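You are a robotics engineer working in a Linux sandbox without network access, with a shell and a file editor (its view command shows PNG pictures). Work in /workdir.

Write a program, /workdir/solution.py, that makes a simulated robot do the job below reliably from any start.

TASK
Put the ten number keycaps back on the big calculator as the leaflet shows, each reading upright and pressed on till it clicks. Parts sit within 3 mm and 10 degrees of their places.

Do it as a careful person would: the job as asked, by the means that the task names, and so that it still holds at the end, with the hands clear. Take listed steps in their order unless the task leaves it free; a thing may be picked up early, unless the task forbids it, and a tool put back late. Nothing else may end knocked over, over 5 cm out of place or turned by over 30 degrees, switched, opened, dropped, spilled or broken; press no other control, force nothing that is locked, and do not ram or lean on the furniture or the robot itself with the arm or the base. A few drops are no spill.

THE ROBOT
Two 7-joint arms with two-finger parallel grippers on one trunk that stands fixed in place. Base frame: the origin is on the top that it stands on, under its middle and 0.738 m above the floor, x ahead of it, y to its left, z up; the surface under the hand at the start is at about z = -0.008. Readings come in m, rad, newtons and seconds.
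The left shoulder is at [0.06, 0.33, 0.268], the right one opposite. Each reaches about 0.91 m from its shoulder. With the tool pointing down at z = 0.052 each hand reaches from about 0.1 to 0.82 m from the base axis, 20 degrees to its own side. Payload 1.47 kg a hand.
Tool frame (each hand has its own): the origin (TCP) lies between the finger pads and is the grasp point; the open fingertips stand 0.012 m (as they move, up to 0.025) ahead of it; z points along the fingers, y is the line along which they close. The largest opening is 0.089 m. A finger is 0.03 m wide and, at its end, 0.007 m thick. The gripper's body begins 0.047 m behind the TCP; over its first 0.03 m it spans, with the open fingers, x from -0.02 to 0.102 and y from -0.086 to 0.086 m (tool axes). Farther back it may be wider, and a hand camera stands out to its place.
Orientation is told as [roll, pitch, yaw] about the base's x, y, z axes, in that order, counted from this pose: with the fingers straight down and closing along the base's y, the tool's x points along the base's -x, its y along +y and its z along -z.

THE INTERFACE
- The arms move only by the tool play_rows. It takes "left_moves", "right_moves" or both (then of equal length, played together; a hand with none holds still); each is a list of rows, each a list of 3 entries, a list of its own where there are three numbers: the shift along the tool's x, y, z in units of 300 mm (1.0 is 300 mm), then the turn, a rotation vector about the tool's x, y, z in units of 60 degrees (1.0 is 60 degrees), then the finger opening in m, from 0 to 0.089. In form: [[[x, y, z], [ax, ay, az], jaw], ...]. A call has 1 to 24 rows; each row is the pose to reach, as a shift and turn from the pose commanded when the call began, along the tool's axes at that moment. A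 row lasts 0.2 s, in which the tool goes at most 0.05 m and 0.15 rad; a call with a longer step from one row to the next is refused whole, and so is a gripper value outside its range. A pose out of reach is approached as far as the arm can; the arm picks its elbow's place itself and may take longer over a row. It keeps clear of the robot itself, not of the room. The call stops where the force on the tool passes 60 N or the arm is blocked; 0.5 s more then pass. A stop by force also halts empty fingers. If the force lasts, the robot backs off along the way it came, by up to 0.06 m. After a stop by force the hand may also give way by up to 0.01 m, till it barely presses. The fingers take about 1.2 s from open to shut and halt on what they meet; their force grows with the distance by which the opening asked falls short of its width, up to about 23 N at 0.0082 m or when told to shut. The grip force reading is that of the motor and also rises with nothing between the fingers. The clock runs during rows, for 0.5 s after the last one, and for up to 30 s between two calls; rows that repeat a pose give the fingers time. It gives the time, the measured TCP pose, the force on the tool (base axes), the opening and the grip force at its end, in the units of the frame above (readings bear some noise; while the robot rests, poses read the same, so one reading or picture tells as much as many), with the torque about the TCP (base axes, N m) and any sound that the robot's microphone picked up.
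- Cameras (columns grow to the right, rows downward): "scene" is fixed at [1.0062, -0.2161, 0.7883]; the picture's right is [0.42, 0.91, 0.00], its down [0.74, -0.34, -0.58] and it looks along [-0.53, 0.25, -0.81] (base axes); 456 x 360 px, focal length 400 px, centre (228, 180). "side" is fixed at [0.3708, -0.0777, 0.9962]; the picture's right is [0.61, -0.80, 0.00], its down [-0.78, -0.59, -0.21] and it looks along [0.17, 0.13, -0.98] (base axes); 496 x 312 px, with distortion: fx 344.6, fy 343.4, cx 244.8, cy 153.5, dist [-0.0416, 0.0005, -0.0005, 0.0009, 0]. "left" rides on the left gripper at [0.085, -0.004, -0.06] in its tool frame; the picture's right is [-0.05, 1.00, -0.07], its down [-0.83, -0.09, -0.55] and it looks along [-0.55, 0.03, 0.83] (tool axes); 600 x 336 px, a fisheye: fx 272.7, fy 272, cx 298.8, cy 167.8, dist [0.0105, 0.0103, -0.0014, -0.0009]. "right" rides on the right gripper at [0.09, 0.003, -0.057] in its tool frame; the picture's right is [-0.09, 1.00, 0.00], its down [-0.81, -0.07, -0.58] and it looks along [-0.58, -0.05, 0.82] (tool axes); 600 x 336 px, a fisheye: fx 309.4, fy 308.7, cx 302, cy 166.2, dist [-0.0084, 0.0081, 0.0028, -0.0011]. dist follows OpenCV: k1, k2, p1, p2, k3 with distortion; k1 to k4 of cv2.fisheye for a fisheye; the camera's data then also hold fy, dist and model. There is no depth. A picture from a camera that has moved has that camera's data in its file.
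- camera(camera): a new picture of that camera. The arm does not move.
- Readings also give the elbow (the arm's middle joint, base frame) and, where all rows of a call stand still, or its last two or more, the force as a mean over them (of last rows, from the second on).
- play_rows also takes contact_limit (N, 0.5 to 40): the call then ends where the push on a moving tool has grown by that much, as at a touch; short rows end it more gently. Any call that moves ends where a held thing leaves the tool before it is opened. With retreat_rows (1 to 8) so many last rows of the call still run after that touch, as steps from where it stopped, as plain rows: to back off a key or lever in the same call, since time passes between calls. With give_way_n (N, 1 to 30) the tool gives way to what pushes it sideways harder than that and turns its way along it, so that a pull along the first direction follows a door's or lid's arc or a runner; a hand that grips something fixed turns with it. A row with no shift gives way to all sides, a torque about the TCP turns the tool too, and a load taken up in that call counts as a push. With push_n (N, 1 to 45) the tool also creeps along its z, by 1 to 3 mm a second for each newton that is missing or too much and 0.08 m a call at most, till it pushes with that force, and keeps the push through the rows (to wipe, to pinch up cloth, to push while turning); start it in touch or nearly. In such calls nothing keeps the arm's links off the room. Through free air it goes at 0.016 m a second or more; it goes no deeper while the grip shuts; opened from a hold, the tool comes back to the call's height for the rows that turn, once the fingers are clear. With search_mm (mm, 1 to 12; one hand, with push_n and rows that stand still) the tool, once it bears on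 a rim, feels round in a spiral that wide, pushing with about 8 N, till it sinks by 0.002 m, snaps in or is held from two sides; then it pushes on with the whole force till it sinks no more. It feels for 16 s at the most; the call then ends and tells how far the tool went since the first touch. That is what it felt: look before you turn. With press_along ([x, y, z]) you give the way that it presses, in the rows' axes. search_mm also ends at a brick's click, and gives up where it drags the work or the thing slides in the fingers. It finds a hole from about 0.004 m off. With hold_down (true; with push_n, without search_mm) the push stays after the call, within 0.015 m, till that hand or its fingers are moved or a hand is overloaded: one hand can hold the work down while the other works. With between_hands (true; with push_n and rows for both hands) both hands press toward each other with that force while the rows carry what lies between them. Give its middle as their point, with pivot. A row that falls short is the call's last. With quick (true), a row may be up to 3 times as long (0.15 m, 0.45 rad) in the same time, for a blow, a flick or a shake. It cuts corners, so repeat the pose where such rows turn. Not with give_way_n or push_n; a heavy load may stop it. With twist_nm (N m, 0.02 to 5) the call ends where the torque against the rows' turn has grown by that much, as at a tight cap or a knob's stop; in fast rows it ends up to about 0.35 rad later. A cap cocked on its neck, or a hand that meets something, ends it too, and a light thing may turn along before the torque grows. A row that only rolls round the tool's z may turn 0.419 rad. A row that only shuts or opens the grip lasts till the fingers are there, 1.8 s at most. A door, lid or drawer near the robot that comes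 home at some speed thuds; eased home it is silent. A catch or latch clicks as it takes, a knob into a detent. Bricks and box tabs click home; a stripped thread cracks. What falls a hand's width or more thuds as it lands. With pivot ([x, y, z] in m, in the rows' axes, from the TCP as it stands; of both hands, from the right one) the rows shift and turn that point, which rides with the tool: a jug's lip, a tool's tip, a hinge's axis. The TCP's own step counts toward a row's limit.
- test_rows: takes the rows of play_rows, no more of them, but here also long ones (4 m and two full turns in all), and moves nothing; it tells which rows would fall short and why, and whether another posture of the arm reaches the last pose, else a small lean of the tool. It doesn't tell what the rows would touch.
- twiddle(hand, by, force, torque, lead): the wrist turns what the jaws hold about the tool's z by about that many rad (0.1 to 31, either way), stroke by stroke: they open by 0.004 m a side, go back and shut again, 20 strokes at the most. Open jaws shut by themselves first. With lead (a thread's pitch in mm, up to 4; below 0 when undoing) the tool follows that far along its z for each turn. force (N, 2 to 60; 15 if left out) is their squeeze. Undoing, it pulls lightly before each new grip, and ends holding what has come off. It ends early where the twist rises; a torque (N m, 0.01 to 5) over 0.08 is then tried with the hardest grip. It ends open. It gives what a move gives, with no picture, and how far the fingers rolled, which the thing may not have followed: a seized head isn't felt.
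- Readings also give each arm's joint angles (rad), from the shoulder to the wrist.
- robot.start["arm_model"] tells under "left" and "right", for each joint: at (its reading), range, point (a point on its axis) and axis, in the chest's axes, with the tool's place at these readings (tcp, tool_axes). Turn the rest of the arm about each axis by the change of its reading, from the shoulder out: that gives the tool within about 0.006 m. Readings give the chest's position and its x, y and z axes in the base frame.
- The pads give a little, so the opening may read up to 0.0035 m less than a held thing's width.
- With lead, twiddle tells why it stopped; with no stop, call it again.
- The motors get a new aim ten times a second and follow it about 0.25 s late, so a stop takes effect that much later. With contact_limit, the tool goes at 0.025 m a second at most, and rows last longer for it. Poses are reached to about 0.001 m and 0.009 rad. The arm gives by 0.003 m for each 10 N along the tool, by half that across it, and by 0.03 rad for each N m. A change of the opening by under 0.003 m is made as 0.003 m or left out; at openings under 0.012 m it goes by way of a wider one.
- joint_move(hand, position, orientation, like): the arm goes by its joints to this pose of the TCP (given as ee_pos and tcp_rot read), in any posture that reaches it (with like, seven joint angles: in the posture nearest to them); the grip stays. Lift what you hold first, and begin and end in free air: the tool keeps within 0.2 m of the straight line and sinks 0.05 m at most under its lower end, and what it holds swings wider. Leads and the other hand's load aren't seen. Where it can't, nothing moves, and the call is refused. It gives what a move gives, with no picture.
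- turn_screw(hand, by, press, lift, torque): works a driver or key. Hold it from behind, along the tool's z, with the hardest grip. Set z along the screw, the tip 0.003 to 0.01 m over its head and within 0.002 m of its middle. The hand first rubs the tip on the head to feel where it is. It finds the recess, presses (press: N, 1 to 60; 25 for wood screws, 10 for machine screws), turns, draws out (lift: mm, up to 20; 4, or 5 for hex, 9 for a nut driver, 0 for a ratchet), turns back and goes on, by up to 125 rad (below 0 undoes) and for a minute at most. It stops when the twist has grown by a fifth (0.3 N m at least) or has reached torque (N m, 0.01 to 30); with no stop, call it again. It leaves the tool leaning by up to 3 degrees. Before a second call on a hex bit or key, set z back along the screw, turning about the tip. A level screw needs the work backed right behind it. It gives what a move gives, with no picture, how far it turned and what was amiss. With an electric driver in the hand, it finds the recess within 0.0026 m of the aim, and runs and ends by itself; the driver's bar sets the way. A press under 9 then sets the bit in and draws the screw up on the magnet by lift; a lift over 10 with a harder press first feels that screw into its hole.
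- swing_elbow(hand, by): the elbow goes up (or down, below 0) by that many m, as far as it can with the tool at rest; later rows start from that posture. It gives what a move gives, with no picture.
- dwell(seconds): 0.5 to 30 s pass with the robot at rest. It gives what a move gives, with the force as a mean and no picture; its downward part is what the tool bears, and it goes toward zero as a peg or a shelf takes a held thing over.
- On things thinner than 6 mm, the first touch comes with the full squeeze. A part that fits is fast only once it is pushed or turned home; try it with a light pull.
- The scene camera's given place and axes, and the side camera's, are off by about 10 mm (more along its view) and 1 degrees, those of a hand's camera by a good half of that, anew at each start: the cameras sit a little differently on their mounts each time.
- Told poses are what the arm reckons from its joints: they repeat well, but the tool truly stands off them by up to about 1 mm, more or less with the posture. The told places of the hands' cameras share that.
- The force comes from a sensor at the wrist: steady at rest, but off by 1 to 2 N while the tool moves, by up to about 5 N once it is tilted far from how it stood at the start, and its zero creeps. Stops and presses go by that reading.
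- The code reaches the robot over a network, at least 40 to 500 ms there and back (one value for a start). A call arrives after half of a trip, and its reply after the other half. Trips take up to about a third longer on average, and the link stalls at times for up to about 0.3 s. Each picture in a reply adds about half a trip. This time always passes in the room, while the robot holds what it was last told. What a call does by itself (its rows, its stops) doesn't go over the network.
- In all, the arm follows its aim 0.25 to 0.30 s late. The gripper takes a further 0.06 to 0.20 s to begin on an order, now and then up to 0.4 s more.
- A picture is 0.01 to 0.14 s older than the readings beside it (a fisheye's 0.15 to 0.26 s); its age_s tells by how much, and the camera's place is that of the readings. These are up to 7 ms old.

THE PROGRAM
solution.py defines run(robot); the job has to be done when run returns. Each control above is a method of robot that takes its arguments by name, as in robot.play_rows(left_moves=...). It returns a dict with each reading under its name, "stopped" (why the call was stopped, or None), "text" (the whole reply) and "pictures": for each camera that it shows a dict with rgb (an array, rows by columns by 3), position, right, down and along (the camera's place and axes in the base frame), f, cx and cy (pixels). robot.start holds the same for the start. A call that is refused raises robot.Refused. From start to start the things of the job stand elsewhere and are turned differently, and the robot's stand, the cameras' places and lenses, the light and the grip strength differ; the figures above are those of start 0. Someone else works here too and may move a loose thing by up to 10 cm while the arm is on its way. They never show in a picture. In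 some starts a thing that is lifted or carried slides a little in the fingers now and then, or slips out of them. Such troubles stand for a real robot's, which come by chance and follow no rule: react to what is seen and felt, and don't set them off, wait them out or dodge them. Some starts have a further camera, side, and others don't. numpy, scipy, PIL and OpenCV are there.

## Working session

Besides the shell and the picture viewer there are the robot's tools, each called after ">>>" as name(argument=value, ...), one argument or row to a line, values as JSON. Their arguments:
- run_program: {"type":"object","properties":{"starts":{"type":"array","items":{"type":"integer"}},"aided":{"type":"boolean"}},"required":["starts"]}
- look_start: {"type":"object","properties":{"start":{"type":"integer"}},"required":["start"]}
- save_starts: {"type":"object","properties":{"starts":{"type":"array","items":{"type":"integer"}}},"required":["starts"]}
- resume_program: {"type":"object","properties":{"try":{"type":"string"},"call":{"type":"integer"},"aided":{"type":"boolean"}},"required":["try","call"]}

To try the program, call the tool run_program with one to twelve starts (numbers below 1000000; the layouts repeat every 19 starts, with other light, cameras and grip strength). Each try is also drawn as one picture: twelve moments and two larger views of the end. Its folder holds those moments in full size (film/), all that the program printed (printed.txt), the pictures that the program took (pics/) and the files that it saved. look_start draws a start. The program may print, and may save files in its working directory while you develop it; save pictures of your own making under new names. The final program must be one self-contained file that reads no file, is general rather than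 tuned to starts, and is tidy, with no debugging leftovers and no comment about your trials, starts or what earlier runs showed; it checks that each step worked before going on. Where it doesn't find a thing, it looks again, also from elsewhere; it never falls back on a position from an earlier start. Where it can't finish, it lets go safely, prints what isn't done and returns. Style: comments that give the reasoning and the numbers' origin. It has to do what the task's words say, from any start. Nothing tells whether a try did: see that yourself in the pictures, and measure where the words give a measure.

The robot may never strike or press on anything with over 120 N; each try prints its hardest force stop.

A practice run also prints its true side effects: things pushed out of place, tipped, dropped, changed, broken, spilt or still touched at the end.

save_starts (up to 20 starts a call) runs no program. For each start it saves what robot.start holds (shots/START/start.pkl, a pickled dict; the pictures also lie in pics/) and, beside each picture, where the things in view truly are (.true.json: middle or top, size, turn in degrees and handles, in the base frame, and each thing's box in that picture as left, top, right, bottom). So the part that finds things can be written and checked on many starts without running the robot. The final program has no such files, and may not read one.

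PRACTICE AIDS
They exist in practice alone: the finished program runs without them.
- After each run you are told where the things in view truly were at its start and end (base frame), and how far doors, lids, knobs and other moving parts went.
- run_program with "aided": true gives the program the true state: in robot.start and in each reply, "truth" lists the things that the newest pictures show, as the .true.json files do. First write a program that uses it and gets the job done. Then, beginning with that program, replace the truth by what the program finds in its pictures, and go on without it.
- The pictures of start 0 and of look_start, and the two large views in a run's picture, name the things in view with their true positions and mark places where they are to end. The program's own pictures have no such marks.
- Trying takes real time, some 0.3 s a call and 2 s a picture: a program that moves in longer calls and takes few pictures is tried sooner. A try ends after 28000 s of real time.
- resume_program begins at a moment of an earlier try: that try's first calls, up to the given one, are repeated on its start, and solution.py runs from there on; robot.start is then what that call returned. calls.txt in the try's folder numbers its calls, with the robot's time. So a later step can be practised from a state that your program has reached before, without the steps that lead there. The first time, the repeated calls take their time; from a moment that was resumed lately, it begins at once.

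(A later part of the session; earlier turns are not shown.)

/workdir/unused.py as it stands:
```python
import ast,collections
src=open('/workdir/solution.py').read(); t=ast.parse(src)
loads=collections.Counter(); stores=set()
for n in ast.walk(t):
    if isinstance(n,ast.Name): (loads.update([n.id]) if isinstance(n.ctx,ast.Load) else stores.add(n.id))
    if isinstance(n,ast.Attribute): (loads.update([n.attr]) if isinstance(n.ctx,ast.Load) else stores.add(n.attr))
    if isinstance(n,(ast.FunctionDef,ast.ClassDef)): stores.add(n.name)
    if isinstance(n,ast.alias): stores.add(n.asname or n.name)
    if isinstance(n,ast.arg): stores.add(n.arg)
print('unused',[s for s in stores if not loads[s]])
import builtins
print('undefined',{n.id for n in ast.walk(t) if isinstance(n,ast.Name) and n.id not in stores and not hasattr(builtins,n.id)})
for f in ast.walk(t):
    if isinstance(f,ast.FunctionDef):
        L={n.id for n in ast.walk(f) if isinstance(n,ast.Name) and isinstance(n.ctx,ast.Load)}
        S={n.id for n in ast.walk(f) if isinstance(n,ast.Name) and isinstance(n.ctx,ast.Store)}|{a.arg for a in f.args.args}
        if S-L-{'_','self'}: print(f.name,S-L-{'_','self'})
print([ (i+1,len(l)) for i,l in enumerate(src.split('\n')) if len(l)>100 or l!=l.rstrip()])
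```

```bash
cd /workdir && ./build.sh final && python3 unused.py; wc -l solution.py; cat build.sh
```

```text
1874 solution.py
unused ['_', '__init__']
undefined {'error'}
[]
1874 solution.py
#!/bin/sh
cd /workdir; if [ "$1" = final ]; then cat src/[a-y]_*.py > solution.py; else cat src/[a-z]_*.py > solution.py; fi; python3 -c "import solution" && wc -l solution.py
```

```bash
cd /workdir && sed -n 1,520p solution.py
```

```text
"""Put the ten number keycaps back on the calculator.

The hand cameras map the desk and are calibrated on the calculator's own keys.  Each cap's
digit and pose come from fitting its shape to close views.  In the leaflet's order each cap is
then taken, slid onto its stem, let go, and pressed with the shut fingertips until it clicks.
Caps that lie awkwardly are first moved or turned over.  Lengths are in m, poses are 4 x 4.
"""
import copy
import itertools
from collections import Counter, namedtuple

import cv2
import numpy as np
from scipy import ndimage
from scipy.optimize import least_squares
from scipy.spatial import ConvexHull
from scipy.spatial.transform import Rotation

# The leaflet's steps, in its order: digit -> (column, row), counted from the 5 to the right
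# and toward the display.
PLACES = {9: (1, 1), 8: (0, 1), 7: (-1, 1), 6: (1, 0), 5: (0, 0), 4: (-1, 0),
          3: (1, -1), 2: (0, -1), 1: (-1, -1), 0: (-1, -2)}
FIXED_KEYS = [(c, r) for c in (-2, 2) for r in (1, 0, -1, -2)] + [(0, -2), (1, -2)]

# Part sizes, measured by camera and touch, for a calculator 171 mm wide.  Calculator and caps
# share one scale factor, which is found at run time from the spacing of the stems.
KEY_PITCH = np.array([0.02877, 0.02774])
PLATE_TOP, STEM_TOP, KEY_TOP = 0.0206, 0.0275, 0.0342       # above the table
STEM_HALF = 0.0032
# From the stem of the 5: the case, and the black plate under the keys.
BODY_X, BODY_FRONT, DISPLAY_FRONT, BODY_BACK = 0.0855, -0.0777, 0.056, 0.1283
DISPLAY_LOW, DISPLAY_HIGH = 0.024, 0.057                    # its slope's two ends
PLATE_LOW, PLATE_HIGH = np.array([-0.0767, -0.0711, 0.0205]), np.array([0.0767, 0.0434, PLATE_TOP])
CAP_HALF = np.array([0.01032, 0.0098, 0.0067])
SKIRT = 0.008               # the cap's sides are upright this far up, then they taper
SOCKET_DEPTH = 0.006        # from touching the stem to sitting loosely on it
CLICK_TRAVEL = 0.0012       # and from there to home
TRAY_RIM, TRAY_FLOOR = 0.046, 0.014                         # heights per length of the tray
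RIM_WIDTH = 0.005
LEAFLET_WIDTH, LEAFLET_HEIGHT, LEAFLET_SLOPE = 0.42, 0.305, np.radians(60)

POLE = np.zeros(2)                                          # the mast between the two arms
RANDOM = np.random.default_rng(0)
UP = np.array([0.0, 0.0, 1.0])
FINGERS_DOWN = np.diag([-1.0, 1.0, -1.0])                   # the tool's axes at zero angles


class Failed(Exception):
    """A step did not work; the text says which."""


# ---------------------------------------------------------------- geometry

def turn(axis, angle):
    return Rotation.from_euler(axis, angle).as_matrix()


def pose(rotation=np.eye(3), position=(0, 0, 0)):
    T = np.eye(4)
    T[:3, :3], T[:3, 3] = rotation, position
    return T


def shifted(T, by):
    return pose(T[:3, :3], T[:3, 3] + by)


def nudged(T, step):
    """T after a shift (step[:3]) and a turn (step[3:]) in its own axes."""
    return T @ pose(Rotation.from_rotvec(step[3:]).as_matrix(), step[:3])


def difference(T, to):
    """The step for which nudged(T, step) equals `to`."""
    D = np.linalg.inv(T) @ to
    return np.r_[D[:3, 3], Rotation.from_matrix(D[:3, :3]).as_rotvec()]


def apply(T, points):
    return np.asarray(points, float) @ T[:3, :3].T + T[:3, 3]


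def between(start, goal, step):
    """Poses on the straight way to the goal, at most `step` and 0.13 rad (one row) apart."""
    whole = difference(start, goal)
    n = int(max(np.linalg.norm(whole[:3]) / step, np.linalg.norm(whole[3:]) / 0.13)) + 1
    return [nudged(start, whole * k / n) for k in range(1, n + 1)]


def raised(T, height):
    return shifted(T, UP * max(0, height - T[2, 3]))


def level(x, y, z, yaw):
    return pose(turn("z", yaw), (x, y, z))


def yaw_of(T):
    return np.arctan2(T[1, 0], T[0, 0])


def unit(v):
    return v / np.linalg.norm(v, axis=-1, keepdims=True)


def wrapped(angle):
    return (angle + np.pi) % (2 * np.pi) - np.pi


def grid(*axes):
    return np.stack(np.meshgrid(*axes, indexing="ij"), -1).reshape(-1, len(axes)).astype(float)


def in_batches(function, items):
    """function(items), worked out piecemeal so that its arrays stay small."""
    return np.concatenate([function(items[k:k + 500]) for k in range(0, len(items), 500)])


def pointing_down(yaw, pitch=0.0):
    """Tool axes with level jaws; a positive pitch raises the camera's side of the hand."""
    return turn("z", yaw) @ turn("y", pitch) @ FINGERS_DOWN


def box(frame, low, high, is_round=False):
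    """An obstacle, square or a cylinder: (base-to-box transform, half sizes, is_round)."""
    low, high = np.array(low, float), np.array(high, float)
    return np.linalg.inv(frame @ pose(position=(low + high) / 2)), (high - low) / 2, is_round


def clearance(points, boxes, enough=0.06):
    """Least distance of each set of points (..., n, 3) from the boxes, negative inside."""
    least = np.full(np.shape(points)[:-2], enough)
    flat = np.reshape(points, (-1, 3)).T
    middle, extent = (flat.max(1) + flat.min(1)) / 2, np.ptp(flat, axis=1) / 2
    for inverse, half, is_round in boxes:
        R = inverse[:3, :3]
        if (np.abs(apply(inverse, middle)) - np.abs(R) @ extent - half).max() < enough:
            x, y, z = np.abs(R @ flat + inverse[:3, 3:])
            aside = np.hypot(x, y) - half[0] if is_round else np.maximum(x - half[0], y - half[1])
            outside = np.maximum(aside, z - half[2]).reshape(np.shape(points)[:-1])
            least = np.minimum(least, outside.min(-1))
    return least


def placed(poses, points):
    """The points as they lie at each of the poses."""
    poses = np.asarray(poses)
    return points @ poses[:, :3, :3].transpose(0, 2, 1) + poses[:, None, :3, 3]


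def tip_ahead(opening):
    """How far the fingertips stand ahead of the TCP (measured by touching the table)."""
    return np.interp(opening, [0, 0.018, 0.03, 0.04, 0.06, 0.089],
                     [0.0239, 0.025, 0.0247, 0.0238, 0.0207, 0.0119])


def finger_points(opening, side):
    """Outline of one finger in tool axes.  It is 30 mm wide and 7 mm thick at its end, and
    steps out 8 mm above that."""
    across, inner, tip = np.linspace(-0.015, 0.015, 7), opening / 2, tip_ahead(opening)
    profile = [(0, 0), (0.0035, 0), (0.007, 0), (0.012, 0.008), (0.017, 0.02), (0, 0.06),
               (0.024, 0.06)]
    return np.array([(x, side * (inner + out), tip - up) for x in across for out, up in profile])


# The gripper's body and the camera on its boom, in tool axes, with a few mm to spare.
BODY_POINTS = np.vstack([grid([-0.024, 0.024], np.linspace(-0.08, 0.08, 7), [-0.042]),
                         grid([0.07, 0.107], [-0.02, 0, 0.02], [-0.043, -0.08]),
                         grid([-0.07, 0.045], [-0.06, 0, 0.06], [-0.095, -0.16, -0.26])])


def hand_points(opening):
    return np.vstack([finger_points(opening, 1), finger_points(opening, -1), BODY_POINTS])


# ---------------------------------------------------------------- pictures

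class View:
    """A picture with its camera.  A hand's views follow that hand's calibration."""

    numbers = itertools.count()

    def __init__(self, picture, arm=None):
        self.lens, self.arm, self.number = picture, arm, next(View.numbers)
        self.rgb = np.asarray(picture["rgb"], np.float32)
        # Square roots give edges in shade their due.  The least of red, green and blue tells
        # pale things from the coloured table and trays.
        smooth = cv2.GaussianBlur(self.rgb, (0, 0), 0.6)
        self.tones = np.sqrt(np.dstack([smooth, smooth.min(2)]) + 16)
        axes = np.array([picture["right"], picture["down"], picture["along"]]).T
        self.told = pose(Rotation.from_matrix(axes).as_matrix(), picture["position"])
        self.valid = np.ones(self.rgb.shape[:2], np.float32)
        if arm:
            self.tool = arm.tool
            for side in (1, -1):
                self.valid[self.outline(apply(self.tool, finger_points(arm.opening, side)))] = 0

    @property
    def camera(self):
        return nudged(self.told, self.arm.camera_error) if self.arm else self.told

    def project(self, points):
        camera, lens = self.camera, self.lens
        x, y, z = np.moveaxis((np.asarray(points) - camera[:3, 3]) @ camera[:3, :3], -1, 0)
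        k = lens.get("dist", np.zeros(5))
        if lens.get("model") == "fisheye":
            r = np.hypot(x, y) + 1e-12
            t = np.arctan2(r, z)
            gain = t * np.polyval([k[3], k[2], k[1], k[0], 1], np.minimum(t * t, 2.0)) / r
            u, v = x * gain, y * gain
        else:
            x, y = np.clip(np.array([x, y]) / np.maximum(z, 1e-3), -1.5, 1.5)
            r2 = x * x + y * y
            gain = np.polyval([k[4], k[1], k[0], 1], r2)
            u = x * gain + 2 * k[2] * x * y + k[3] * (r2 + 2 * x * x)
            v = y * gain + k[2] * (r2 + 2 * y * y) + 2 * k[3] * x * y
        return np.stack([lens["cx"] + lens["f"] * u,
                         lens["cy"] + lens.get("fy", lens["f"]) * v], -1)

    def outline(self, points):
        """Mask of the pixels that a convex body through these points covers."""
        mask = np.zeros(self.rgb.shape[:2], np.uint8)
        cv2.fillConvexPoly(mask, cv2.convexHull(np.int32(self.project(points).round())), 1)
        return mask > 0

    def hidden_by(self, boxes):
        """Mask of the pixels that the boxes cover.  A fisheye bends long edges, so each box
        is drawn in short pieces."""
        mask = np.zeros(self.rgb.shape[:2], bool)
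        for inverse, half, _ in boxes:
            pieces = np.ceil(half / 0.03)
            piece = block(-half / pieces, half / pieces)
            for index in grid(*map(np.arange, pieces)):
                middle = half * ((2 * index + 1) / pieces - 1)
                corners = apply(np.linalg.inv(inverse), piece + middle)
                if ((corners - self.told[:3, 3]) @ self.told[:3, 2]).min() > 0.01:
                    mask |= self.outline(corners)
        return mask

    def sample(self, points):
        """Colours at a 2-D array of points, and whether the picture shows each of them."""
        pixels = self.project(points)
        return read(self.rgb, pixels), read(self.valid, pixels, cv2.BORDER_CONSTANT) > 0.99


def read(image, pixels, border=cv2.BORDER_REPLICATE):
    return cv2.remap(image, np.float32(pixels), None, cv2.INTER_LINEAR, borderMode=border)


def plane(frame, xs, ys, z=0.0):
    """Points of a plane of the frame, indexed [y, x]."""
    x, y = np.meshgrid(xs, ys)
    return apply(frame, np.stack([x, y, np.full_like(x, z)], -1))


def steps(half, step):
    n = int(round(half / step))
    return np.arange(-n, n + 1) * step


def disc(diameter):
    return cv2.getStructuringElement(cv2.MORPH_ELLIPSE, (diameter, diameter))


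def peak(scores):
    """The highest score and its (x, y) from the map's middle, to a fraction of a cell."""
    y, x = np.unravel_index(np.argmax(scores), scores.shape)
    at = np.array([x, y], float)
    if 0 < x < scores.shape[1] - 1 and 0 < y < scores.shape[0] - 1:
        for k, (a, b, c) in enumerate((scores[y, x - 1:x + 2], scores[y - 1:y + 2, x])):
            at[k] += (c - a) / (2 * (2 * b - a - c) + 1e-9)
    return scores[y, x], at - (np.array(scores.shape[::-1]) - 1) / 2


# ---------------------------------------------------------------- arms

class Link:
    """The robot, with its newest readings and the sounds heard so far."""

    def __init__(self, robot):
        self.robot, self.readings, self.heard = robot, dict(robot.start), []

    def call(self, control, **arguments):
        reply = getattr(self.robot, control)(**arguments)
        self.readings.update(reply)
        if reply.get("heard"):
            self.heard.append(str(reply["heard"]))
        return reply


class Arm:
    """Kinematics and basic moves of one arm."""

    def __init__(self, link, side):
        self.link, self.side = link, side
        self.mirror = 1 if side == "left" else -1
        start = link.robot.start
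        model = start["arm_model"][side]
        chest = pose(np.array(start["chest axes"]).T, start["chest position"])
        self.zero, self.limits = np.array(model["at"]), np.array(model["range"])
        # The elbow is straight at 0.4 rad, and the robot won't stretch it quite that far.
        self.limits[3, 0] = 0.72
        self.pivots = apply(chest, model["point"])
        self.axes = unit(np.array(model["axis"]) @ chest[:3, :3].T)
        self.zero_tool = chest @ pose(np.array(model["tool_axes"]).T, model["tcp"])
        self.shoulder = self.pivots[0]
        self.aim, self.jaw = self.tool, self.opening        # what it was last told
        self.table = None                                   # the table's height as it feels it
        self.camera_error = np.zeros(6)
        self.mount = np.linalg.inv(self.tool) @ View(start["pictures"][side]).told
        self.parked = False

    def reading(self, name):
        return np.array(self.link.readings[f"{self.side}_{name}"], float)

    @property
    def tool(self):
        return pose(turn("xyz", self.reading("tcp_rot")) @ FINGERS_DOWN, self.reading("ee_pos"))

    @property
    def opening(self):
        return float(self.reading("grip_width"))

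    @property
    def joints(self):
        return self.reading("joint angles")

    @property
    def force(self):
        return self.reading("ft_force")

    def forward(self, q):
        """Tool poses, joint points and joint axes for rows of joint angles."""
        R, t = np.tile(np.eye(3), (len(q), 1, 1)), np.zeros((len(q), 3))
        points, axes = [], []
        for j in range(7):
            points.append(R @ self.pivots[j] + t)
            axes.append(R @ self.axes[j])
            R = R @ Rotation.from_rotvec(np.outer(q[:, j] - self.zero[j], self.axes[j])).as_matrix()
            t = points[-1] - R @ self.pivots[j]
        T = np.tile(np.eye(4), (len(q), 1, 1))
        T[:, :3, :3], T[:, :3, 3] = R, t
        return T @ self.zero_tool, np.stack(points, 1), np.stack(axes, 1)

    def solve(self, poses, q):
        """Joint angles for the poses by damped least squares from q, and each one's cost:
        infinite if it misses; high near a joint's end, stretched out, folded up, reaching
        across, or near the robot's own columns."""
        poses, q = np.asarray(poses), np.array(q, float)
        for _ in range(25):
            T, points, axes = self.forward(q)
            twist = poses[:, :3, :3] @ T[:, :3, :3].transpose(0, 2, 1)
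            # A radian counts as much as 0.2 m, about the length of the hand.
            miss = np.c_[poses[:, :3, 3] - T[:, :3, 3],
                         0.2 * Rotation.from_matrix(twist).as_rotvec()]
            J = np.concatenate([np.cross(axes, T[:, None, :3, 3] - points), 0.2 * axes], 2)
            normal = J.transpose(0, 2, 1) @ J + 1e-4 * np.eye(6)
            step = (J @ np.linalg.solve(normal, miss[..., None]))[..., 0]
            q += step / np.maximum(1, np.abs(step).max(1, keepdims=True) / 0.4)
            q[:, :6] = np.clip(q[:, :6], self.limits[:6, 0] + 0.04, self.limits[:6, 1] - 0.04)
        q[:, 6] = wrapped(q[:, 6])
        room = np.minimum(q - self.limits[:, 0], self.limits[:, 1] - q)
        cost = (4 * np.maximum(0, [0.7, 0.7, 0.7, 0.4, 0.7, 0.7, 0.7] - room) ** 2).sum(1)
        cost += np.maximum(0, 1.4 - q[:, 3]) + 10 * np.maximum(0, -self.mirror * T[:, 1, 3] - 0.05)
        cost += 25 * np.maximum(0, q[:, 3] - 3.04)
        cost += 100 * np.maximum(0, 0.03 - self.room_to_columns(T, points))
        cost[(np.linalg.norm(miss, axis=1) > 0.001) | (room[:, 6] < 0.1)] = np.inf
        return q, cost

    @staticmethod
    def limb_points(points):
        """Points along the middle of the forearm and the wrist, from the joints' points."""
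        forearm = [points[:, 3] + f * (points[:, 5] - points[:, 3]) for f in np.linspace(0, 1, 7)]
        return np.stack(forearm + [points[:, 6]], 1)

    def room_on_way(self, start, goal, boxes):
        """Least gap to the boxes while all joints turn evenly from one posture to another."""
        T, points, _ = self.forward(np.linspace(start, goal, 60))
        # Forearm and wrist are about 0.1 m thick.
        return min(clearance(placed(T, hand_points(self.opening)), boxes).min(),
                   clearance(self.limb_points(points), boxes, 0.11).min() - 0.05)

    def room_to_columns(self, T, points):
        """Rough gap between the arm and the middle pole or the two shoulder columns."""
        hand = np.concatenate([placed(T, BODY_POINTS), placed(T, np.zeros((1, 3)))], 1)[..., :2]
        limbs = self.limb_points(points)[..., :2]
        own, other = self.shoulder[:2], self.shoulder[:2] * [1, -1]

        def gap(parts, column):
            return np.linalg.norm(parts - column, axis=2).min(1)

        return np.min([gap(limbs, POLE) - 0.09, gap(limbs, other) - 0.17, gap(hand, POLE) - 0.035,
                       gap(hand, other) - 0.11, gap(hand, own) - 0.055], axis=0)

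    def postures(self, poses):
        """For each pose the best posture and its cost, with the elbow upright or leaning."""
        poses = np.asarray(poses)
        out = poses[:, :3, 3] - 0.2 * poses[:, :3, 2] - self.shoulder
        facing = -self.mirror * np.arctan2(out[:, 1], out[:, 0])
        kinds = np.array([[0, 0.2, 0, 2.0, 0, 0.9, 0], [-0.7, 0.4, 0.9, 2.0, 0, 0.9, 0],
                          [0.7, 0.4, -0.9, 2.0, 0, 0.9, 0]])
        seeds = np.tile(kinds, (len(poses), 1))
        seeds[:, 0] += np.repeat(facing, len(kinds))
        goals = np.repeat(poses, len(kinds), 0)
        T, _, axes = self.forward(seeds)
        seeds[:, 6] = np.arctan2((np.cross(T[:, :3, 0], goals[:, :3, 0]) * axes[:, 6]).sum(1),
                                 (T[:, :3, 0] * goals[:, :3, 0]).sum(1))
        q, cost = self.solve(goals, seeds)
        cost = cost.reshape(-1, len(kinds)) + [0, 0.4, 0.4]
        return q[cost.argmin(1) + np.arange(0, len(q), len(kinds))], cost.min(1)

    def jump(self, T, q):
        """Go to a pose by the joints.  False if the robot finds no way there."""
        angles = Rotation.from_matrix(T[:3, :3] @ FINGERS_DOWN).as_euler("xyz")
        try:
            self.link.call("joint_move", hand=self.side, position=T[:3, 3].tolist(),
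                           orientation=angles.tolist(), like=list(map(float, q)))
        except self.link.robot.Refused:
            return False
        self.parked = False
        self.aim = T if self.is_at(T) else self.tool
        return self.is_at(T)

    def is_at(self, T):
        off = difference(self.tool, T)
        return np.linalg.norm(off[:3]) < 0.004 and np.linalg.norm(off[3:]) < 0.04

    def play(self, poses, **options):
        """One row for each pose.  True if nothing stopped the arm."""
        moves = [difference(self.aim, T) for T in poses]
        rows = [[(m[:3] / 0.3).tolist(), (m[3:] / (np.pi / 3)).tolist(), float(self.jaw)]
                for m in moves]
        reply = self.link.call("play_rows", **{f"{self.side}_moves": rows}, **options)
        arrived = not reply["stopped"] and "out of reach" not in reply["text"]
        self.aim = poses[-1] if arrived else self.tool
        return arrived

    def follow(self, path, step=0.04, **options):
        """Move through the poses in straight rows.  True if nothing stopped the arm."""
        fine = [self.aim]
        for goal in path:
            fine += between(fine[-1], goal, step)
        # Twenty rows turn by less than half a turn, so their rotation vectors don't wrap.
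        for k in range(1, len(fine), 20):
            if not self.play(fine[k:k + 20], **options):
                return False
            # Rows count from the robot's own aim, about which the readings scatter by half a
            # millimetre.  Heeding each in part keeps track of it and averages that out.
            self.aim = nudged(self.aim, 0.4 * difference(self.aim, self.tool))
        return True

    def shift(self, by, **options):
        return self.follow([shifted(self.aim, by)], **options)

    def touch(self, by, force=3.0):
        """Creep along `by` until the push has grown by `force`.  True if it met something."""
        self.shift(by, step=0.0015, contact_limit=force)
        return self.has_touched()

    def has_touched(self):
        return "force" in str(self.link.readings["stopped"])

    def push_down(self, step, limit, rest, done):
        """Push harder step by step until done() or the force is `limit` over that at `rest`,
        then ease off.  A millimetre adds about 2.2 N.  The arm also bends sideways under load,
        which jams a cap, so the aim gives way to side forces by 0.3 mm a newton."""
        for _ in range(int(limit / 1500 / step) + 2):
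            force = self.force - rest
            if done() or force[2] > limit:
                break
            down = min(step, 0.001 + (limit - force[2]) / 2200)
            if not self.play([shifted(self.aim, np.r_[0.0003 * force[:2], -down])] * 3):
                break
        self.play([pose(self.aim[:3, :3], self.tool[:3, 3] + 0.001 * UP)] * 2)

    def set_jaw(self, opening):
        self.jaw = opening
        self.play([self.aim] * 3)

    def grip(self):
        """Shut in steps, so that fingers that slip off a cap can't gather speed and flick it."""
        while self.jaw > 0.013 and self.opening < self.jaw + 0.002:
            self.set_jaw(self.jaw - 0.004)
        self.set_jaw(0)

    def look(self):
        # A fisheye picture is up to 0.26 s old, so the arm has to have been still that long.
        self.link.call("dwell", seconds=0.5)
        return View(self.link.robot.camera(camera=self.side)["pictures"][self.side], self)


# ---------------------------------------------------------------- fitting shapes to pictures

def block(low, high):
    return grid(*zip(low, high))


def edges_of(corners, spacing, shade=1):
    """Marks along a convex body's edges.  Each holds its point, the edge's direction, the
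    normals of its two faces, and the shade: 1 if the body is paler than its ground, else -1."""
    hull, marks = ConvexHull(corners), []
    for face, others in enumerate(hull.neighbors):
        for k, other in enumerate(others):
            first, second = hull.equations[[face, other], :3]
            if face < other and first @ second < 0.999:
                a, b = corners[np.delete(hull.simplices[face], k)]
                n = max(1, round(np.linalg.norm(b - a) / spacing))
                marks += [[a + (b - a) * (i + 0.7) / (n + 0.4), unit(b - a), first, second,
                           [shade] * 3] for i in range(n)]
    return np.array(marks)


def seen_edges(view, marks, poses):
    """For each pose and mark: its pixel, the outward normal there, whether it shows, and the
    shade to expect inside (0 at a crease, where either face may be the paler one)."""
    poses = np.asarray(poses)
    points, along, first, second, shade = marks.transpose(1, 0, 2)
    toward_eye = placed(np.linalg.inv(poses), view.camera[None, :3, 3]) - points
    front = [(toward_eye * normal).sum(-1) > 0 for normal in (first, second)]
    on_outline = front[0] != front[1]
```

```bash
cd /workdir && sed -n 520,1000p solution.py
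```

```text
    on_outline = front[0] != front[1]
    crease = front[0] & front[1] & ((first * second).sum(-1) < 0.7)
    pixels, ahead, outside = (view.project(placed(poses, points + 0.001 * offset))
                              for offset in (0, along, first + second))
    normals = unit((ahead - pixels)[..., ::-1] * [1, -1])
    normals *= np.where(((outside - pixels) * normals).sum(-1, keepdims=True) < 0, -1, 1)
    shows = (on_outline | crease) & (read(view.valid, pixels, cv2.BORDER_CONSTANT) > 0.99)
    return pixels, normals, shows, on_outline * shade[:, 0]


def edge_strength(view, pixels, normals, shade, width=0.8):
    """Colour contrast across an edge.  It counts little if the wrong side is the paler one."""
    change = read(view.tones, pixels - width * normals) - read(view.tones, pixels + width * normals)
    return np.linalg.norm(change, axis=-1) * np.where(shade * change[..., 3] < 0, 0.25, 1)


def edge_support(views, marks, poses, width=1.0):
    """For each pose, roughly the share of its visible edges that the pictures bear out."""
    total = count = 0
    for view in views:
        pixels, normals, shows, shade = seen_edges(view, marks, poses)
        strength = edge_strength(view, pixels, normals, shade, width)
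        sideways = edge_strength(view, pixels, normals[..., ::-1] * [1, -1], 0, width)
        strength = np.maximum(0, strength - sideways)
        weight = shows * np.where(shade == 0, 0.5, 1)
        total += (weight * strength / (strength + 1.5)).sum(1)
        count += weight.sum(1)
    return total / (count + 1e-9)


def narrow(views, marks, poses, spread, stages, boxes=()):
    """Random search for the best supported poses outside the boxes.  In each stage (tries,
    size, keep), every pose takes the best of so many steps of size * spread; the best go on."""
    def rate(poses):
        inside = clearance(placed(poses, 0.8 * marks[::2, 0]), boxes, 0.0)
        return edge_support(views, marks, poses, 0.6 + size / 2) + 50 * inside

    for tries, size, keep in stages:
        step = RANDOM.normal(0, size * spread, (len(poses) * tries, 6))
        step[::tries] = 0
        moves = np.tile(np.eye(4), (len(step), 1, 1))
        moves[:, :3, 3] = step[:, :3]
        moves[:, :3, :3] = Rotation.from_rotvec(step[:, 3:]).as_matrix()
        poses = np.repeat(poses, tries, 0) @ moves
        support = in_batches(rate, poses)
        best = support.reshape(-1, tries).argmax(1) + np.arange(0, len(poses), tries)
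        poses = poses[best[np.argsort(-support[best])[:keep]]]
    return poses


def find_edges(view, marks, T, reach, hidden_by=()):
    """Search `reach` pixels to both sides of each mark.  Returns the marks' points, and the
    pixel, normal and weight of the edge found for each."""
    pixels, normals, shows, shade = (a[0] for a in seen_edges(view, marks, [T]))
    points = apply(T, marks[:, 0])
    rays = unit(view.camera[:3, 3] - points)[:, None] * np.arange(0.004, 0.07, 0.004)[:, None]
    shows &= clearance(points[:, None] + rays, hidden_by, 0.002) > 0.001
    offsets = steps(reach, 0.25)
    strength = edge_strength(view, pixels[:, None] + offsets[:, None] * normals[:, None],
                             normals[:, None], shade[:, None])
    strength = ndimage.gaussian_filter1d(strength, 2, axis=1, mode="nearest")
    is_peak = strength == ndimage.maximum_filter1d(strength, 3, axis=1, mode="constant", cval=99)
    best = (is_peak * strength * np.exp(-(offsets / reach) ** 2)).argmax(1)
    height = (is_peak * strength)[np.arange(len(best)), best]
    found = marks[:, 0], pixels + offsets[best, None] * normals, normals, height / (height + 1.5)
    return [a[shows] for a in found]


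def fit_edges(views, marks, place, x, spread, reaches, hidden_by=()):
    """Adjust the numbers x, known to about `spread`, until the marks at pose place(x) lie on
    the pictures' edges.  Returns x and the share of marks that end within a pixel of one."""
    first, spread = np.array(x, float), np.array(spread)

    def offsets(x):
        T = place(x)
        return np.concatenate([((view.project(apply(T, points)) - pixels) * normals).sum(1)
                               for view, (points, pixels, normals, _) in zip(views, found)])

    def misses(x):
        # The logarithm keeps edges of other things from pulling on the fit.
        off = offsets(x) / tolerance
        return np.r_[weights * np.sign(off) * np.sqrt(np.log1p(off * off)), (x - first) / spread]

    for reach in reaches:
        found = [find_edges(view, marks, place(x), reach, hidden_by) for view in views]
        weights, tolerance = np.concatenate([f[3] for f in found]), reach / 4
        x = least_squares(misses, x, x_scale=spread, max_nfev=8).x
    on_edge = (np.abs(offsets(x)) < 1) & (weights > 0.25)
    return x, on_edge.sum() / max(len(on_edge), 12)


# ---------------------------------------------------------------- the calculator

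def key_centre(column, row):
    return np.r_[KEY_PITCH * [column, row], 0]


def scaled(T, scale):
    return T @ np.diag([scale, scale, scale, 1])


def keypad_features(colours, step):
    """Brightness and redness of a view from above, without anything broader than a key."""
    red, green, blue = np.moveaxis(np.sqrt(colours), -1, 0)
    features = np.dstack([(red + green + blue) / 3, 1.5 * np.maximum(0, red - green)])
    return features - cv2.GaussianBlur(features, (0, 0), 0.014 / step)


def match_keypad(view, guess, reach, angles, step, scales=(1.0,), filled=()):
    """Best match of a drawing of the keypad near a guessed pose: (score, pose with scale)."""
    xs, ys = np.arange(-BODY_X, BODY_X, step), np.arange(BODY_FRONT, DISPLAY_FRONT, step)
    cream, black, grey, red = (200, 190, 170), (35, 35, 35), (110, 110, 110), (230, 110, 100)
    keys = dict.fromkeys(FIXED_KEYS, grey) | dict.fromkeys([(-2, 1), (-2, 0)], red)
    keys |= dict.fromkeys([(0, -2), (1, -2)] + [PLACES[digit] for digit in filled], cream)
    patches = [((PLATE_LOW + PLATE_HIGH) / 2, (PLATE_HIGH - PLATE_LOW) / 2, black)]
    patches += [(key_centre(*key), [STEM_HALF] * 2, cream) for key in PLACES.values()]
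    patches += [(key_centre(*key), CAP_HALF, colour) for key, colour in keys.items()]
    drawing = np.full((len(ys), len(xs), 3), cream, np.float32)
    for middle, half, colour in patches:
        x, y = (np.clip((half[k] - np.abs(a - middle[k])) / step + 0.5, 0, 1)
                for k, a in enumerate((xs, ys)))
        drawing += np.outer(y, x)[..., None] * (colour - drawing)
    drawing = keypad_features(drawing, step)
    n = int(reach / step)
    xs, ys = (a[0] + np.arange(-n, len(a) + n) * step for a in (xs, ys))
    matches = []
    for angle, scale in itertools.product(angles, scales):
        T = scaled(guess @ level(0, 0, 0, angle), scale)
        colours, shows = view.sample(plane(T, xs, ys, (PLATE_TOP + STEM_TOP) / 2))
        features = keypad_features(colours, step) * shows[..., None]
        # A floor under the picture's energy keeps blank parts from matching by chance.
        energy = cv2.matchTemplate(features ** 2 + 0.1, np.ones_like(drawing), cv2.TM_CCORR)
        score, at = peak(cv2.matchTemplate(features, drawing, cv2.TM_CCORR) / np.sqrt(energy))
        matches.append((score / np.linalg.norm(drawing), T @ level(*at * step, 0, 0)))
    return max(matches, key=lambda match: match[0])


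def keypad_marks(filled=()):
    """Edges of the black plate, the bare stems and the fitted caps."""
    stem = block([-STEM_HALF, -STEM_HALF, PLATE_TOP], [STEM_HALF, STEM_HALF, STEM_TOP])
    stem, cap = edges_of(stem, 0.0026), edges_of(CAP_CORNERS + UP * (KEY_TOP - CAP_HALF[2]), 0.007)
    marks = [edges_of(block(PLATE_LOW, PLATE_HIGH), 0.005, -1)]
    for digit, key in PLACES.items():
        part = cap if digit in filled else stem
        # Its foot fades into the plate's shade, so only its top is used.
        top = part[part[:, 0, 2] > part[:, 0, 2].max() - 1e-6]
        top[:, 0] += key_centre(*key)
        marks.append(top)
    return np.vstack(marks)


def calibrate(arm, views, guess, height_spread):
    """Find how the arm's camera really sits, from views of the keypad from several sides.
    Returns the keypad's pose as this arm reckons it, its scale, and how well all fits."""
    def place(x):
        arm.camera_error = x[5:]
        return scaled(guess @ level(*x[:4]), 1 + x[4])

    def misses(x):
        points = apply(place(x), corners)
        return np.r_[np.ravel([view.project(points) for view in views] - matched) / 3, x / spread]

    # The camera's told place is off by about 5 mm and 0.01 rad.
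    x = np.zeros(11)
    spread = np.array([0.02, 0.02, height_spread, 0.1, 0.04] + [0.005] * 3 + [0.01] * 3)
    corners = block(PLATE_LOW, PLATE_HIGH)
    matches = [match_keypad(view, guess, 0.02, steps(0.09, 0.03), 0.003, 1 + steps(0.12, 0.03))[1]
               for view in views]
    matched = np.array([view.project(apply(T, corners)) for view, T in zip(views, matches)])
    x = least_squares(misses, x, x_scale=spread, loss="soft_l1").x
    x, share = fit_edges(views, keypad_marks(), place, x, spread, (7, 5, 4, 3, 2, 2))
    place(x)
    return guess @ level(*x[:4]), 1 + x[4], share


# ---------------------------------------------------------------- the caps

# A cap's axes: the origin in its middle, z through its top, y toward the head of its digit.
CAP_CORNERS = np.vstack([block(-CAP_HALF, [*CAP_HALF[:2], SKIRT - CAP_HALF[2]]),
                         grid([-0.00935, 0.00935], [-0.0065, 0.0093], [CAP_HALF[2]])])
CAP_MARKS, FEW_CAP_MARKS = edges_of(CAP_CORNERS, 0.003), edges_of(CAP_CORNERS, 0.007)

# The digits' strokes on the top, traced from close views, in tenths of a mm.
STROKES = ("0,64 17,55 25,33 25,7 17,-16 0,-24 -16,-16 -24,7 -24,33 -16,55 0,64",
           "-15,57 4,63 4,-22 | -20,-22 24,-22",
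           "-25,53 -10,64 8,63 20,50 19,30 0,3 -24,-22 25,-22",
           "-22,55 -5,65 12,62 21,47 15,30 -8,22 16,15 25,-3 16,-20 -4,-25 -26,-13",
           "14,-23 14,64 -27,4 28,4",
           "21,63 -15,63 -19,26 3,30 19,22 25,3 16,-18 -4,-25 -26,-14",
           "22,57 5,65 -13,57 -24,30 -23,2 -14,-18 3,-25 19,-16 25,4 18,23 0,27 -21,15"
           " | -27,-45 27,-45",
           "-25,63 24,63 7,35 -1,10 -4,-23",
           "-8,21 -24,5 -22,-15 0,-25 22,-17 25,2 12,18 -13,29 -21,47 -12,62 12,63 21,46 12,24",
           "-21,-17 -5,-25 13,-16 24,10 23,38 14,58 -3,65 -19,56 -25,36 -18,17 0,13 21,25"
           " | -27,-45 27,-45")
FACE_STEP, FACE_HALF = 0.0004, 0.0064
TOP_FACE = pose(position=(0, 0.0013, CAP_HALF[2]))
UNDERSIDE = pose(turn("x", np.pi), (0, 0, -CAP_HALF[2]))


def digit_drawing(strokes):
    size = len(steps(FACE_HALF, FACE_STEP))
    canvas = np.full((4 * size, 4 * size), 255, np.uint8)
    for stroke in strokes.split("|"):
        points = np.array([point.split(",") for point in stroke.split()], float)
        cv2.polylines(canvas, [np.int32(points - 1e4 * TOP_FACE[:2, 3] + 2 * size)], False, 0, 11)
    return cv2.resize(cv2.GaussianBlur(np.float32(canvas), (0, 0), 4), (size, size))


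def socket_drawing():
    inside = np.abs(steps(FACE_HALF, FACE_STEP)) < STEM_HALF
    return cv2.GaussianBlur(np.float32(~np.outer(inside, inside)), (0, 0), 1.5)


DIGITS, SOCKET = [digit_drawing(strokes) for strokes in STROKES], socket_drawing()


def match_face(view, face, drawings, reach, shaded=False):
    """For each drawing, its best match on a face's plane: (score, shift along the face)."""
    xs = steps(FACE_HALF + reach, FACE_STEP)
    grey = view.sample(plane(face, xs, xs))[0].mean(2)
    if shaded:
        # Closing wipes out the strokes and leaves the uneven light, which is divided out.
        grey = (grey + 8) / (cv2.morphologyEx(grey, cv2.MORPH_CLOSE, disc(9)) + 8)
    peaks = [peak(cv2.matchTemplate(grey, drawing, cv2.TM_CCOEFF_NORMED)) for drawing in drawings]
    return [(score, at * FACE_STEP) for score, at in peaks]


def read_face(views, face, drawings):
    """Each drawing's mean score over the views that show the face, and how well they show it."""
    total, weights = np.zeros(len(drawings)), 0
    # Each arm is off by up to a millimetre in its own way, so views from both agree less well.
    reach = 0.0008 if len({view.arm for view in views}) == 1 else 0.002
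    for view in views:
        facing = unit(view.camera[:3, 3] - face[:3, 3]) @ unit(face[:3, 2])
        if facing > 0.25 and view.sample(plane(face, [-0.004, 0.004], [-0.005, 0.005]))[1].all():
            total += facing * np.array([m[0] for m in match_face(view, face, drawings, reach)])
            weights += facing
    return total / max(weights, 1e-9), min(1, weights)


class Cap:
    """A cap at a pose, judged against some views."""

    def __init__(self, T, scale, views):
        self.pose, self.scale, self.views = T, scale, views
        self.last_view = views[-1].number
        self.scores, top_seen = read_face(views, scaled(T, scale) @ TOP_FACE, DIGITS)
        socket, bottom_seen = read_face(views, scaled(T, scale) @ UNDERSIDE, [SOCKET])
        # The right digit scores about 0.95, a similar one up to 0.85, any other face 0.8.
        self.digit = int(self.scores.argmax()) if self.scores.max() > 0.83 else None
        self.support = edge_support(views, CAP_MARKS, [scaled(T, scale)])[0]
        self.merit = self.support + 0.5 * (top_seen * (self.scores.max() - 0.55)
                                           + bottom_seen * (socket[0] - 0.5))

    @property
    def centre(self):
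        return self.pose[:3, 3]

    @property
    def is_upright(self):
        return self.pose[2, 2] > np.cos(0.12)

    def refined(self, spread, reaches=(4, 3, 2)):
        """Fitted to the views' edges; `spread` says how far it may shift and turn."""
        step, _ = fit_edges(self.views, CAP_MARKS,
                            lambda x: scaled(nudged(self.pose, x), self.scale),
                            np.zeros(6), spread, reaches)
        return Cap(nudged(self.pose, step), self.scale, self.views)


SLIDING = (0.002, 0.002, 1e-5, 1e-4, 1e-4, 0.1)
SHIFTING = (0.001, 0.001, 0.001, 1e-4, 1e-4, 1e-4)
SINKING = (0.0001, 0.0001, 0.003, 0.05, 0.05, 0.05)
FREE = (0.003, 0.003, 0.003, 0.2, 0.2, 0.2)


def find_face_up(view, guess, scale, reach, digits=range(10)):
    """The cap whose digit matches best in the plane of the guessed cap's top."""
    matches = []
    for angle in np.arange(0, 2 * np.pi, 0.14):
        T = scaled(guess @ level(0, 0, 0, angle), scale)
        matches += [(score, scaled(T @ level(*at, 0, 0), 1 / scale)) for score, at
                    in match_face(view, T @ TOP_FACE, [DIGITS[d] for d in digits], reach)]
    T = max(matches, key=lambda match: match[0])[1]
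    # 0 and 8 look the same after half a turn about their middle, 2 mm behind the cap's.
    caps = [Cap(P, scale, [view]).refined(SLIDING) for P in (T, T @ level(0, 0.004, 0, np.pi))]
    return max(caps, key=lambda cap: cap.scores.max() + 0.4 * cap.support)


def find_held(view, grasp, digit, scale):
    """The grasp that the view's own hand really has on a cap, or None if that cap isn't seen
    upright in it.  The pads square it up, but it may have slid along them."""
    view = copy.copy(view)
    view.valid = np.ones_like(view.valid)           # the fingers' mask would cover its edges

    def place(x):
        return scaled(view.tool @ pose(position=[*x, 0]) @ np.linalg.inv(grasp), scale)

    _, at = match_face(view, place([0, 0]) @ TOP_FACE, [DIGITS[digit]], 0.007, shaded=True)[0]
    x, _ = fit_edges([view], CAP_MARKS, place, [at @ grasp[:2, 0], 0], [0.0003, 0.0002], (3, 2))
    scores = [m[0] for m in match_face(view, place(x) @ TOP_FACE, DIGITS, 0.0016, shaded=True)]
    if np.argmax(scores) != digit or scores[digit] < 0.6:
        return None
    return grasp @ pose(position=[*-x, 0])


def find_any_pose(views, centre, scale, boxes):
    """The pose of a cap that lies anyhow near a point, and not inside the boxes."""
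    turns = Rotation.from_quat(RANDOM.normal(size=(1500, 4))).as_matrix()
    spread = np.array([0.001] * 3 + [0.06] * 3)
    poses = narrow(views, FEW_CAP_MARKS, [scaled(pose(R, centre), scale) for R in turns], spread,
                   [(12, 4, 300), (25, 3, 100), (40, 2, 40), (50, 1.3, 12), (80, 0.8, 4)], boxes)
    # The cap is nearly a cube, so any of its faces may have been taken for the top.
    cube = [pose(R) for R in Rotation.create_group("O").as_matrix()]
    poses = narrow(views, FEW_CAP_MARKS, (poses[:, None] @ cube).reshape(-1, 4, 4), spread,
                   [(40, 1.5, 50), (40, 1, 30), (50, 0.6, 20)], boxes)
    caps = [Cap(T, scale, views).refined(FREE) for T in scaled(poses, 1 / scale)]
    return max(caps, key=lambda cap: cap.merit)


# ---------------------------------------------------------------- the desk

BOARD = pose(turn("x", LEAFLET_SLOPE))      # from the middle of the leaflet's foot
BOARD_CORNERS = apply(BOARD, block([-LEAFLET_WIDTH / 2, 0, -0.0005],
                                   [LEAFLET_WIDTH / 2, LEAFLET_HEIGHT, 0]))


def find_leaflet(views, keypad):
    """The pose of the leaflet's stand somewhere behind the calculator, or None."""
    marks = edges_of(BOARD_CORNERS, 0.04)
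    poses = [keypad @ level(x, y, 0, yaw) for x, y, yaw
             in grid(steps(0.3, 0.02), np.arange(0.08, 0.35, 0.02), steps(0.6, 0.12))]
    poses = narrow(views, marks, poses, np.array([0.002, 0.002, 0, 0, 0, 0.01]),
                   [(1, 10, 500), (15, 5, 50), (40, 3, 10), (60, 1.5, 1)])
    # One edge alone could be a panel's on the page: both sides and the foot must be seen.
    x, _, z = marks[:, 0].T
    sides = (x < x.min() + 1e-4, x > x.max() - 1e-4, z < 1e-3)
    support = [[edge_support([view], marks[side], poses, 4) for view in views] for side in sides]
    return poses[0] if np.max(support, 1).min() > 0.35 else None


class Desk:
    """What is known of the things on the table."""

    def __init__(self, arms):
        self.feet = [level(*arm.shoulder[:2], 0, 0) for arm in arms]
        self.table, self.scale = -0.005, 1.0        # until they are measured
        self.keypad = self.leaflet = None
        self.in_doubt = False                       # something is not where it was mapped
        self.trays, self.caps, self.filled = [], [], []

    def seat(self, digit):
        """The pose of a cap that is clicked home."""
        centre = key_centre(*PLACES[digit]) + UP * (KEY_TOP - CAP_HALF[2])
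        return self.keypad @ pose(position=self.scale * centre)

    def keypad_box(self, low, high, key=(0, 0)):
        low, high = (self.scale * (key_centre(*key) + corner) for corner in (low, high))
        return box(self.keypad, low, high)

    def case_box(self, height=PLATE_TOP, margin=0.0):
        x = BODY_X + margin
        return self.keypad_box([-x, BODY_FRONT - margin, 0], [x, BODY_BACK + margin, height])

    def cap_boxes(self, without=None):
        half = CAP_HALF * self.scale
        return [box(cap.pose, -half, half) for cap in self.caps if cap is not without]

    def key_boxes(self, keys=None):
        keys = FIXED_KEYS + [PLACES[digit] for digit in self.filled] if keys is None else keys
        x, y, _ = CAP_HALF
        return [self.keypad_box([-x, -y, PLATE_TOP], [x, y, KEY_TOP], key) for key in keys]

    def display_boxes(self):
        """The display's sloping face, and the case under its rear half."""
        run, rise = BODY_BACK - DISPLAY_FRONT, DISPLAY_HIGH - DISPLAY_LOW
        face = self.keypad @ pose(turn("x", np.arctan2(rise, run)),
                                  self.scale * np.array([0, DISPLAY_FRONT, DISPLAY_LOW]))
        x, y = self.scale * BODY_X, self.scale * np.hypot(run, rise)
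        return [box(face, [-x, 0, -0.008], [x, y, 0.001]),
                self.keypad_box([-BODY_X, DISPLAY_FRONT + run / 2, 0],
                                [BODY_X, BODY_BACK, DISPLAY_LOW + rise / 2])]

    def robot_boxes(self):
        """The arms' columns with flange, plate and plugs, and the mast's foot and bracket."""
        mast = level(*POLE, 0, 0)
        boxes = [box(mast, [-0.055, -0.055, -0.01], [0.055, 0.055, 0.08], is_round=True),
                 box(mast, [-0.09, -0.035, 0.075], [0.09, 0.035, 0.13])]
        for foot in self.feet:
            boxes += [box(foot, [-0.05, -0.05, 0], [0.05, 0.05, 0.15], is_round=True),
                      box(foot, [-0.066, -0.066, 0], [0.066, 0.066, 0.015], is_round=True),
                      box(foot, [-0.074, -0.074, -0.02], [0.074, 0.074, 0.001]),
                      box(foot, [-0.095, -0.04, 0], [0, 0.04, 0.06])]
        return boxes

    def tall_boxes(self):
        """What may hide the table from a camera.  The shoulders stand out over the columns."""
        shoulders = [box(foot, [-0.09, -0.09, 0.16], [0.09, 0.09, 0.34]) for foot in self.feet]
        return self.robot_boxes() + shoulders + self.leaflet_boxes() + self.display_boxes()

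    def leaflet_boxes(self):
        """The page, and in steps the stand behind it, which is 0.2 m deep."""
        x, board = LEAFLET_WIDTH / 2 + 0.01, self.leaflet @ BOARD
        stand = [box(self.leaflet, [-x, 0.005 + z / np.tan(LEAFLET_SLOPE), 0], [x, 0.2, z])
                 for z in (0.06, 0.13, 0.22)]
        return stand + [box(board, [-x, -0.004, -0.03], [x, LEAFLET_HEIGHT + 0.01, 0.005])]

    def obstacles(self, without=None):
        if self.leaflet is None:
            # Nothing on the desk is taller than the leaflet.
            return [box(pose(), [-2, -2, -1], [2, 2, 0.275])]
        boxes = [box(pose(), [-2, -2, -1], [2, 2, self.table]), self.case_box()]
        boxes += self.robot_boxes() + self.leaflet_boxes() + self.display_boxes() + self.key_boxes()
        stem = [-STEM_HALF, -STEM_HALF, 0], [STEM_HALF, STEM_HALF, STEM_TOP]
        boxes += [self.keypad_box(*stem, key) for key in PLACES.values()]
        for T, (x, y), floor, rim in self.trays:
            boxes += [box(T, [-x, -y, -0.01], [x, y, floor])]
            for side in (T, T @ level(0, 0, 0, np.pi)):
                boxes += [box(side, [x - RIM_WIDTH, -y, 0], [x, y, rim]),
                          box(side, [-x, y - RIM_WIDTH, 0], [x, y, rim])]
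        return boxes + self.cap_boxes(without)

    def floor_at(self, point):
        """Height of what a cap at this point would lie on."""
        x, y, _ = apply(np.linalg.inv(self.keypad), point) / self.scale
        if abs(x) < BODY_X and BODY_FRONT < y < BODY_BACK:
            return self.table + self.scale * np.interp(y, [DISPLAY_FRONT, BODY_BACK],
                                                       [DISPLAY_LOW, DISPLAY_HIGH])
        for T, half, floor, _ in self.trays:
            if (np.abs(apply(np.linalg.inv(T), point)[:2]) < half).all():
                return self.table + floor
        return self.table

    def update_trays(self, views):
        """Trays are the large patches whose colour is not the table's."""
        step, rim = 0.002, 0.012
        xs = steps(0.7, step)
        points = plane(self.keypad, xs, xs, rim)
        votes = np.zeros(points.shape[:2])
        for view in views:
            hidden = view.hidden_by(self.tall_boxes() + [self.case_box(KEY_TOP, 0.002)])
            pixels = view.project(points)
            shows = read(view.valid * ~hidden, pixels, cv2.BORDER_CONSTANT) > 0.99
            # Steep views count most: in them a rim hides none of the table.
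            weight = shows * unit(view.camera[:3, 3] - points)[..., 2] ** 8
            logs = np.log(read(view.rgb, pixels) + 10)
            hue = logs[..., ::2] - logs[..., 1:2]
            green = hue[(weight > 0.1) & (hue.max(-1) < -0.1)]
            if len(green):
                votes += weight * np.sign((hue - np.median(green, 0)).max(-1) - 0.28)
        mask = cv2.morphologyEx(np.uint8(votes > 0.003), cv2.MORPH_CLOSE, disc(3))
        mask = cv2.morphologyEx(np.uint8(ndimage.binary_fill_holes(mask)), cv2.MORPH_OPEN, disc(21))
        for outline in cv2.findContours(mask, cv2.RETR_EXTERNAL, cv2.CHAIN_APPROX_NONE)[0]:
            middle, size, angle = cv2.minAreaRect(outline)
            half = np.array(size) * step / 2
            # A tray that is seen whole is about 0.26 m long and 0.88 times as wide.
            if (0.11 < half.max() < 0.15 and 0.84 < half.min() / half.max() < 0.92
                    and cv2.contourArea(outline) > 0.8 * np.prod(size)):
                T = self.keypad @ level(*(xs[0] + np.array(middle) * step), 0, np.radians(angle))
                self.trays = [tray for tray in self.trays
                              if np.linalg.norm((tray[0] - T)[:2, 3]) > 0.18]
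                self.trays.append((T, half, TRAY_FLOOR * 2 * half.max(), TRAY_RIM * 2 * half.max()))

    def pale_spots(self, view):
        """Cap-sized pale spots beside the calculator that no known cap accounts for, as
        (paleness, point).  Known caps that should show but don't are forgotten."""
        step = 0.0015
        xs = steps(min(0.5, 1.3 * (view.camera[2, 3] - self.table)), step)
        below = level(*view.camera[:2, 3], self.table + 0.013, 0)
        points = plane(below, xs, xs)
        pixels = view.project(points)
        pale = read(view.rgb, pixels).min(2)

        def unhidden(boxes):
            return read(view.valid * ~view.hidden_by(boxes), pixels, cv2.BORDER_CONSTANT) > 0.99

        # The table ends just behind the robot.
        shows = unhidden(self.tall_boxes() + [self.case_box()] + self.key_boxes())
        shows &= points[..., 0] > -0.02
        if not shows.any():
```

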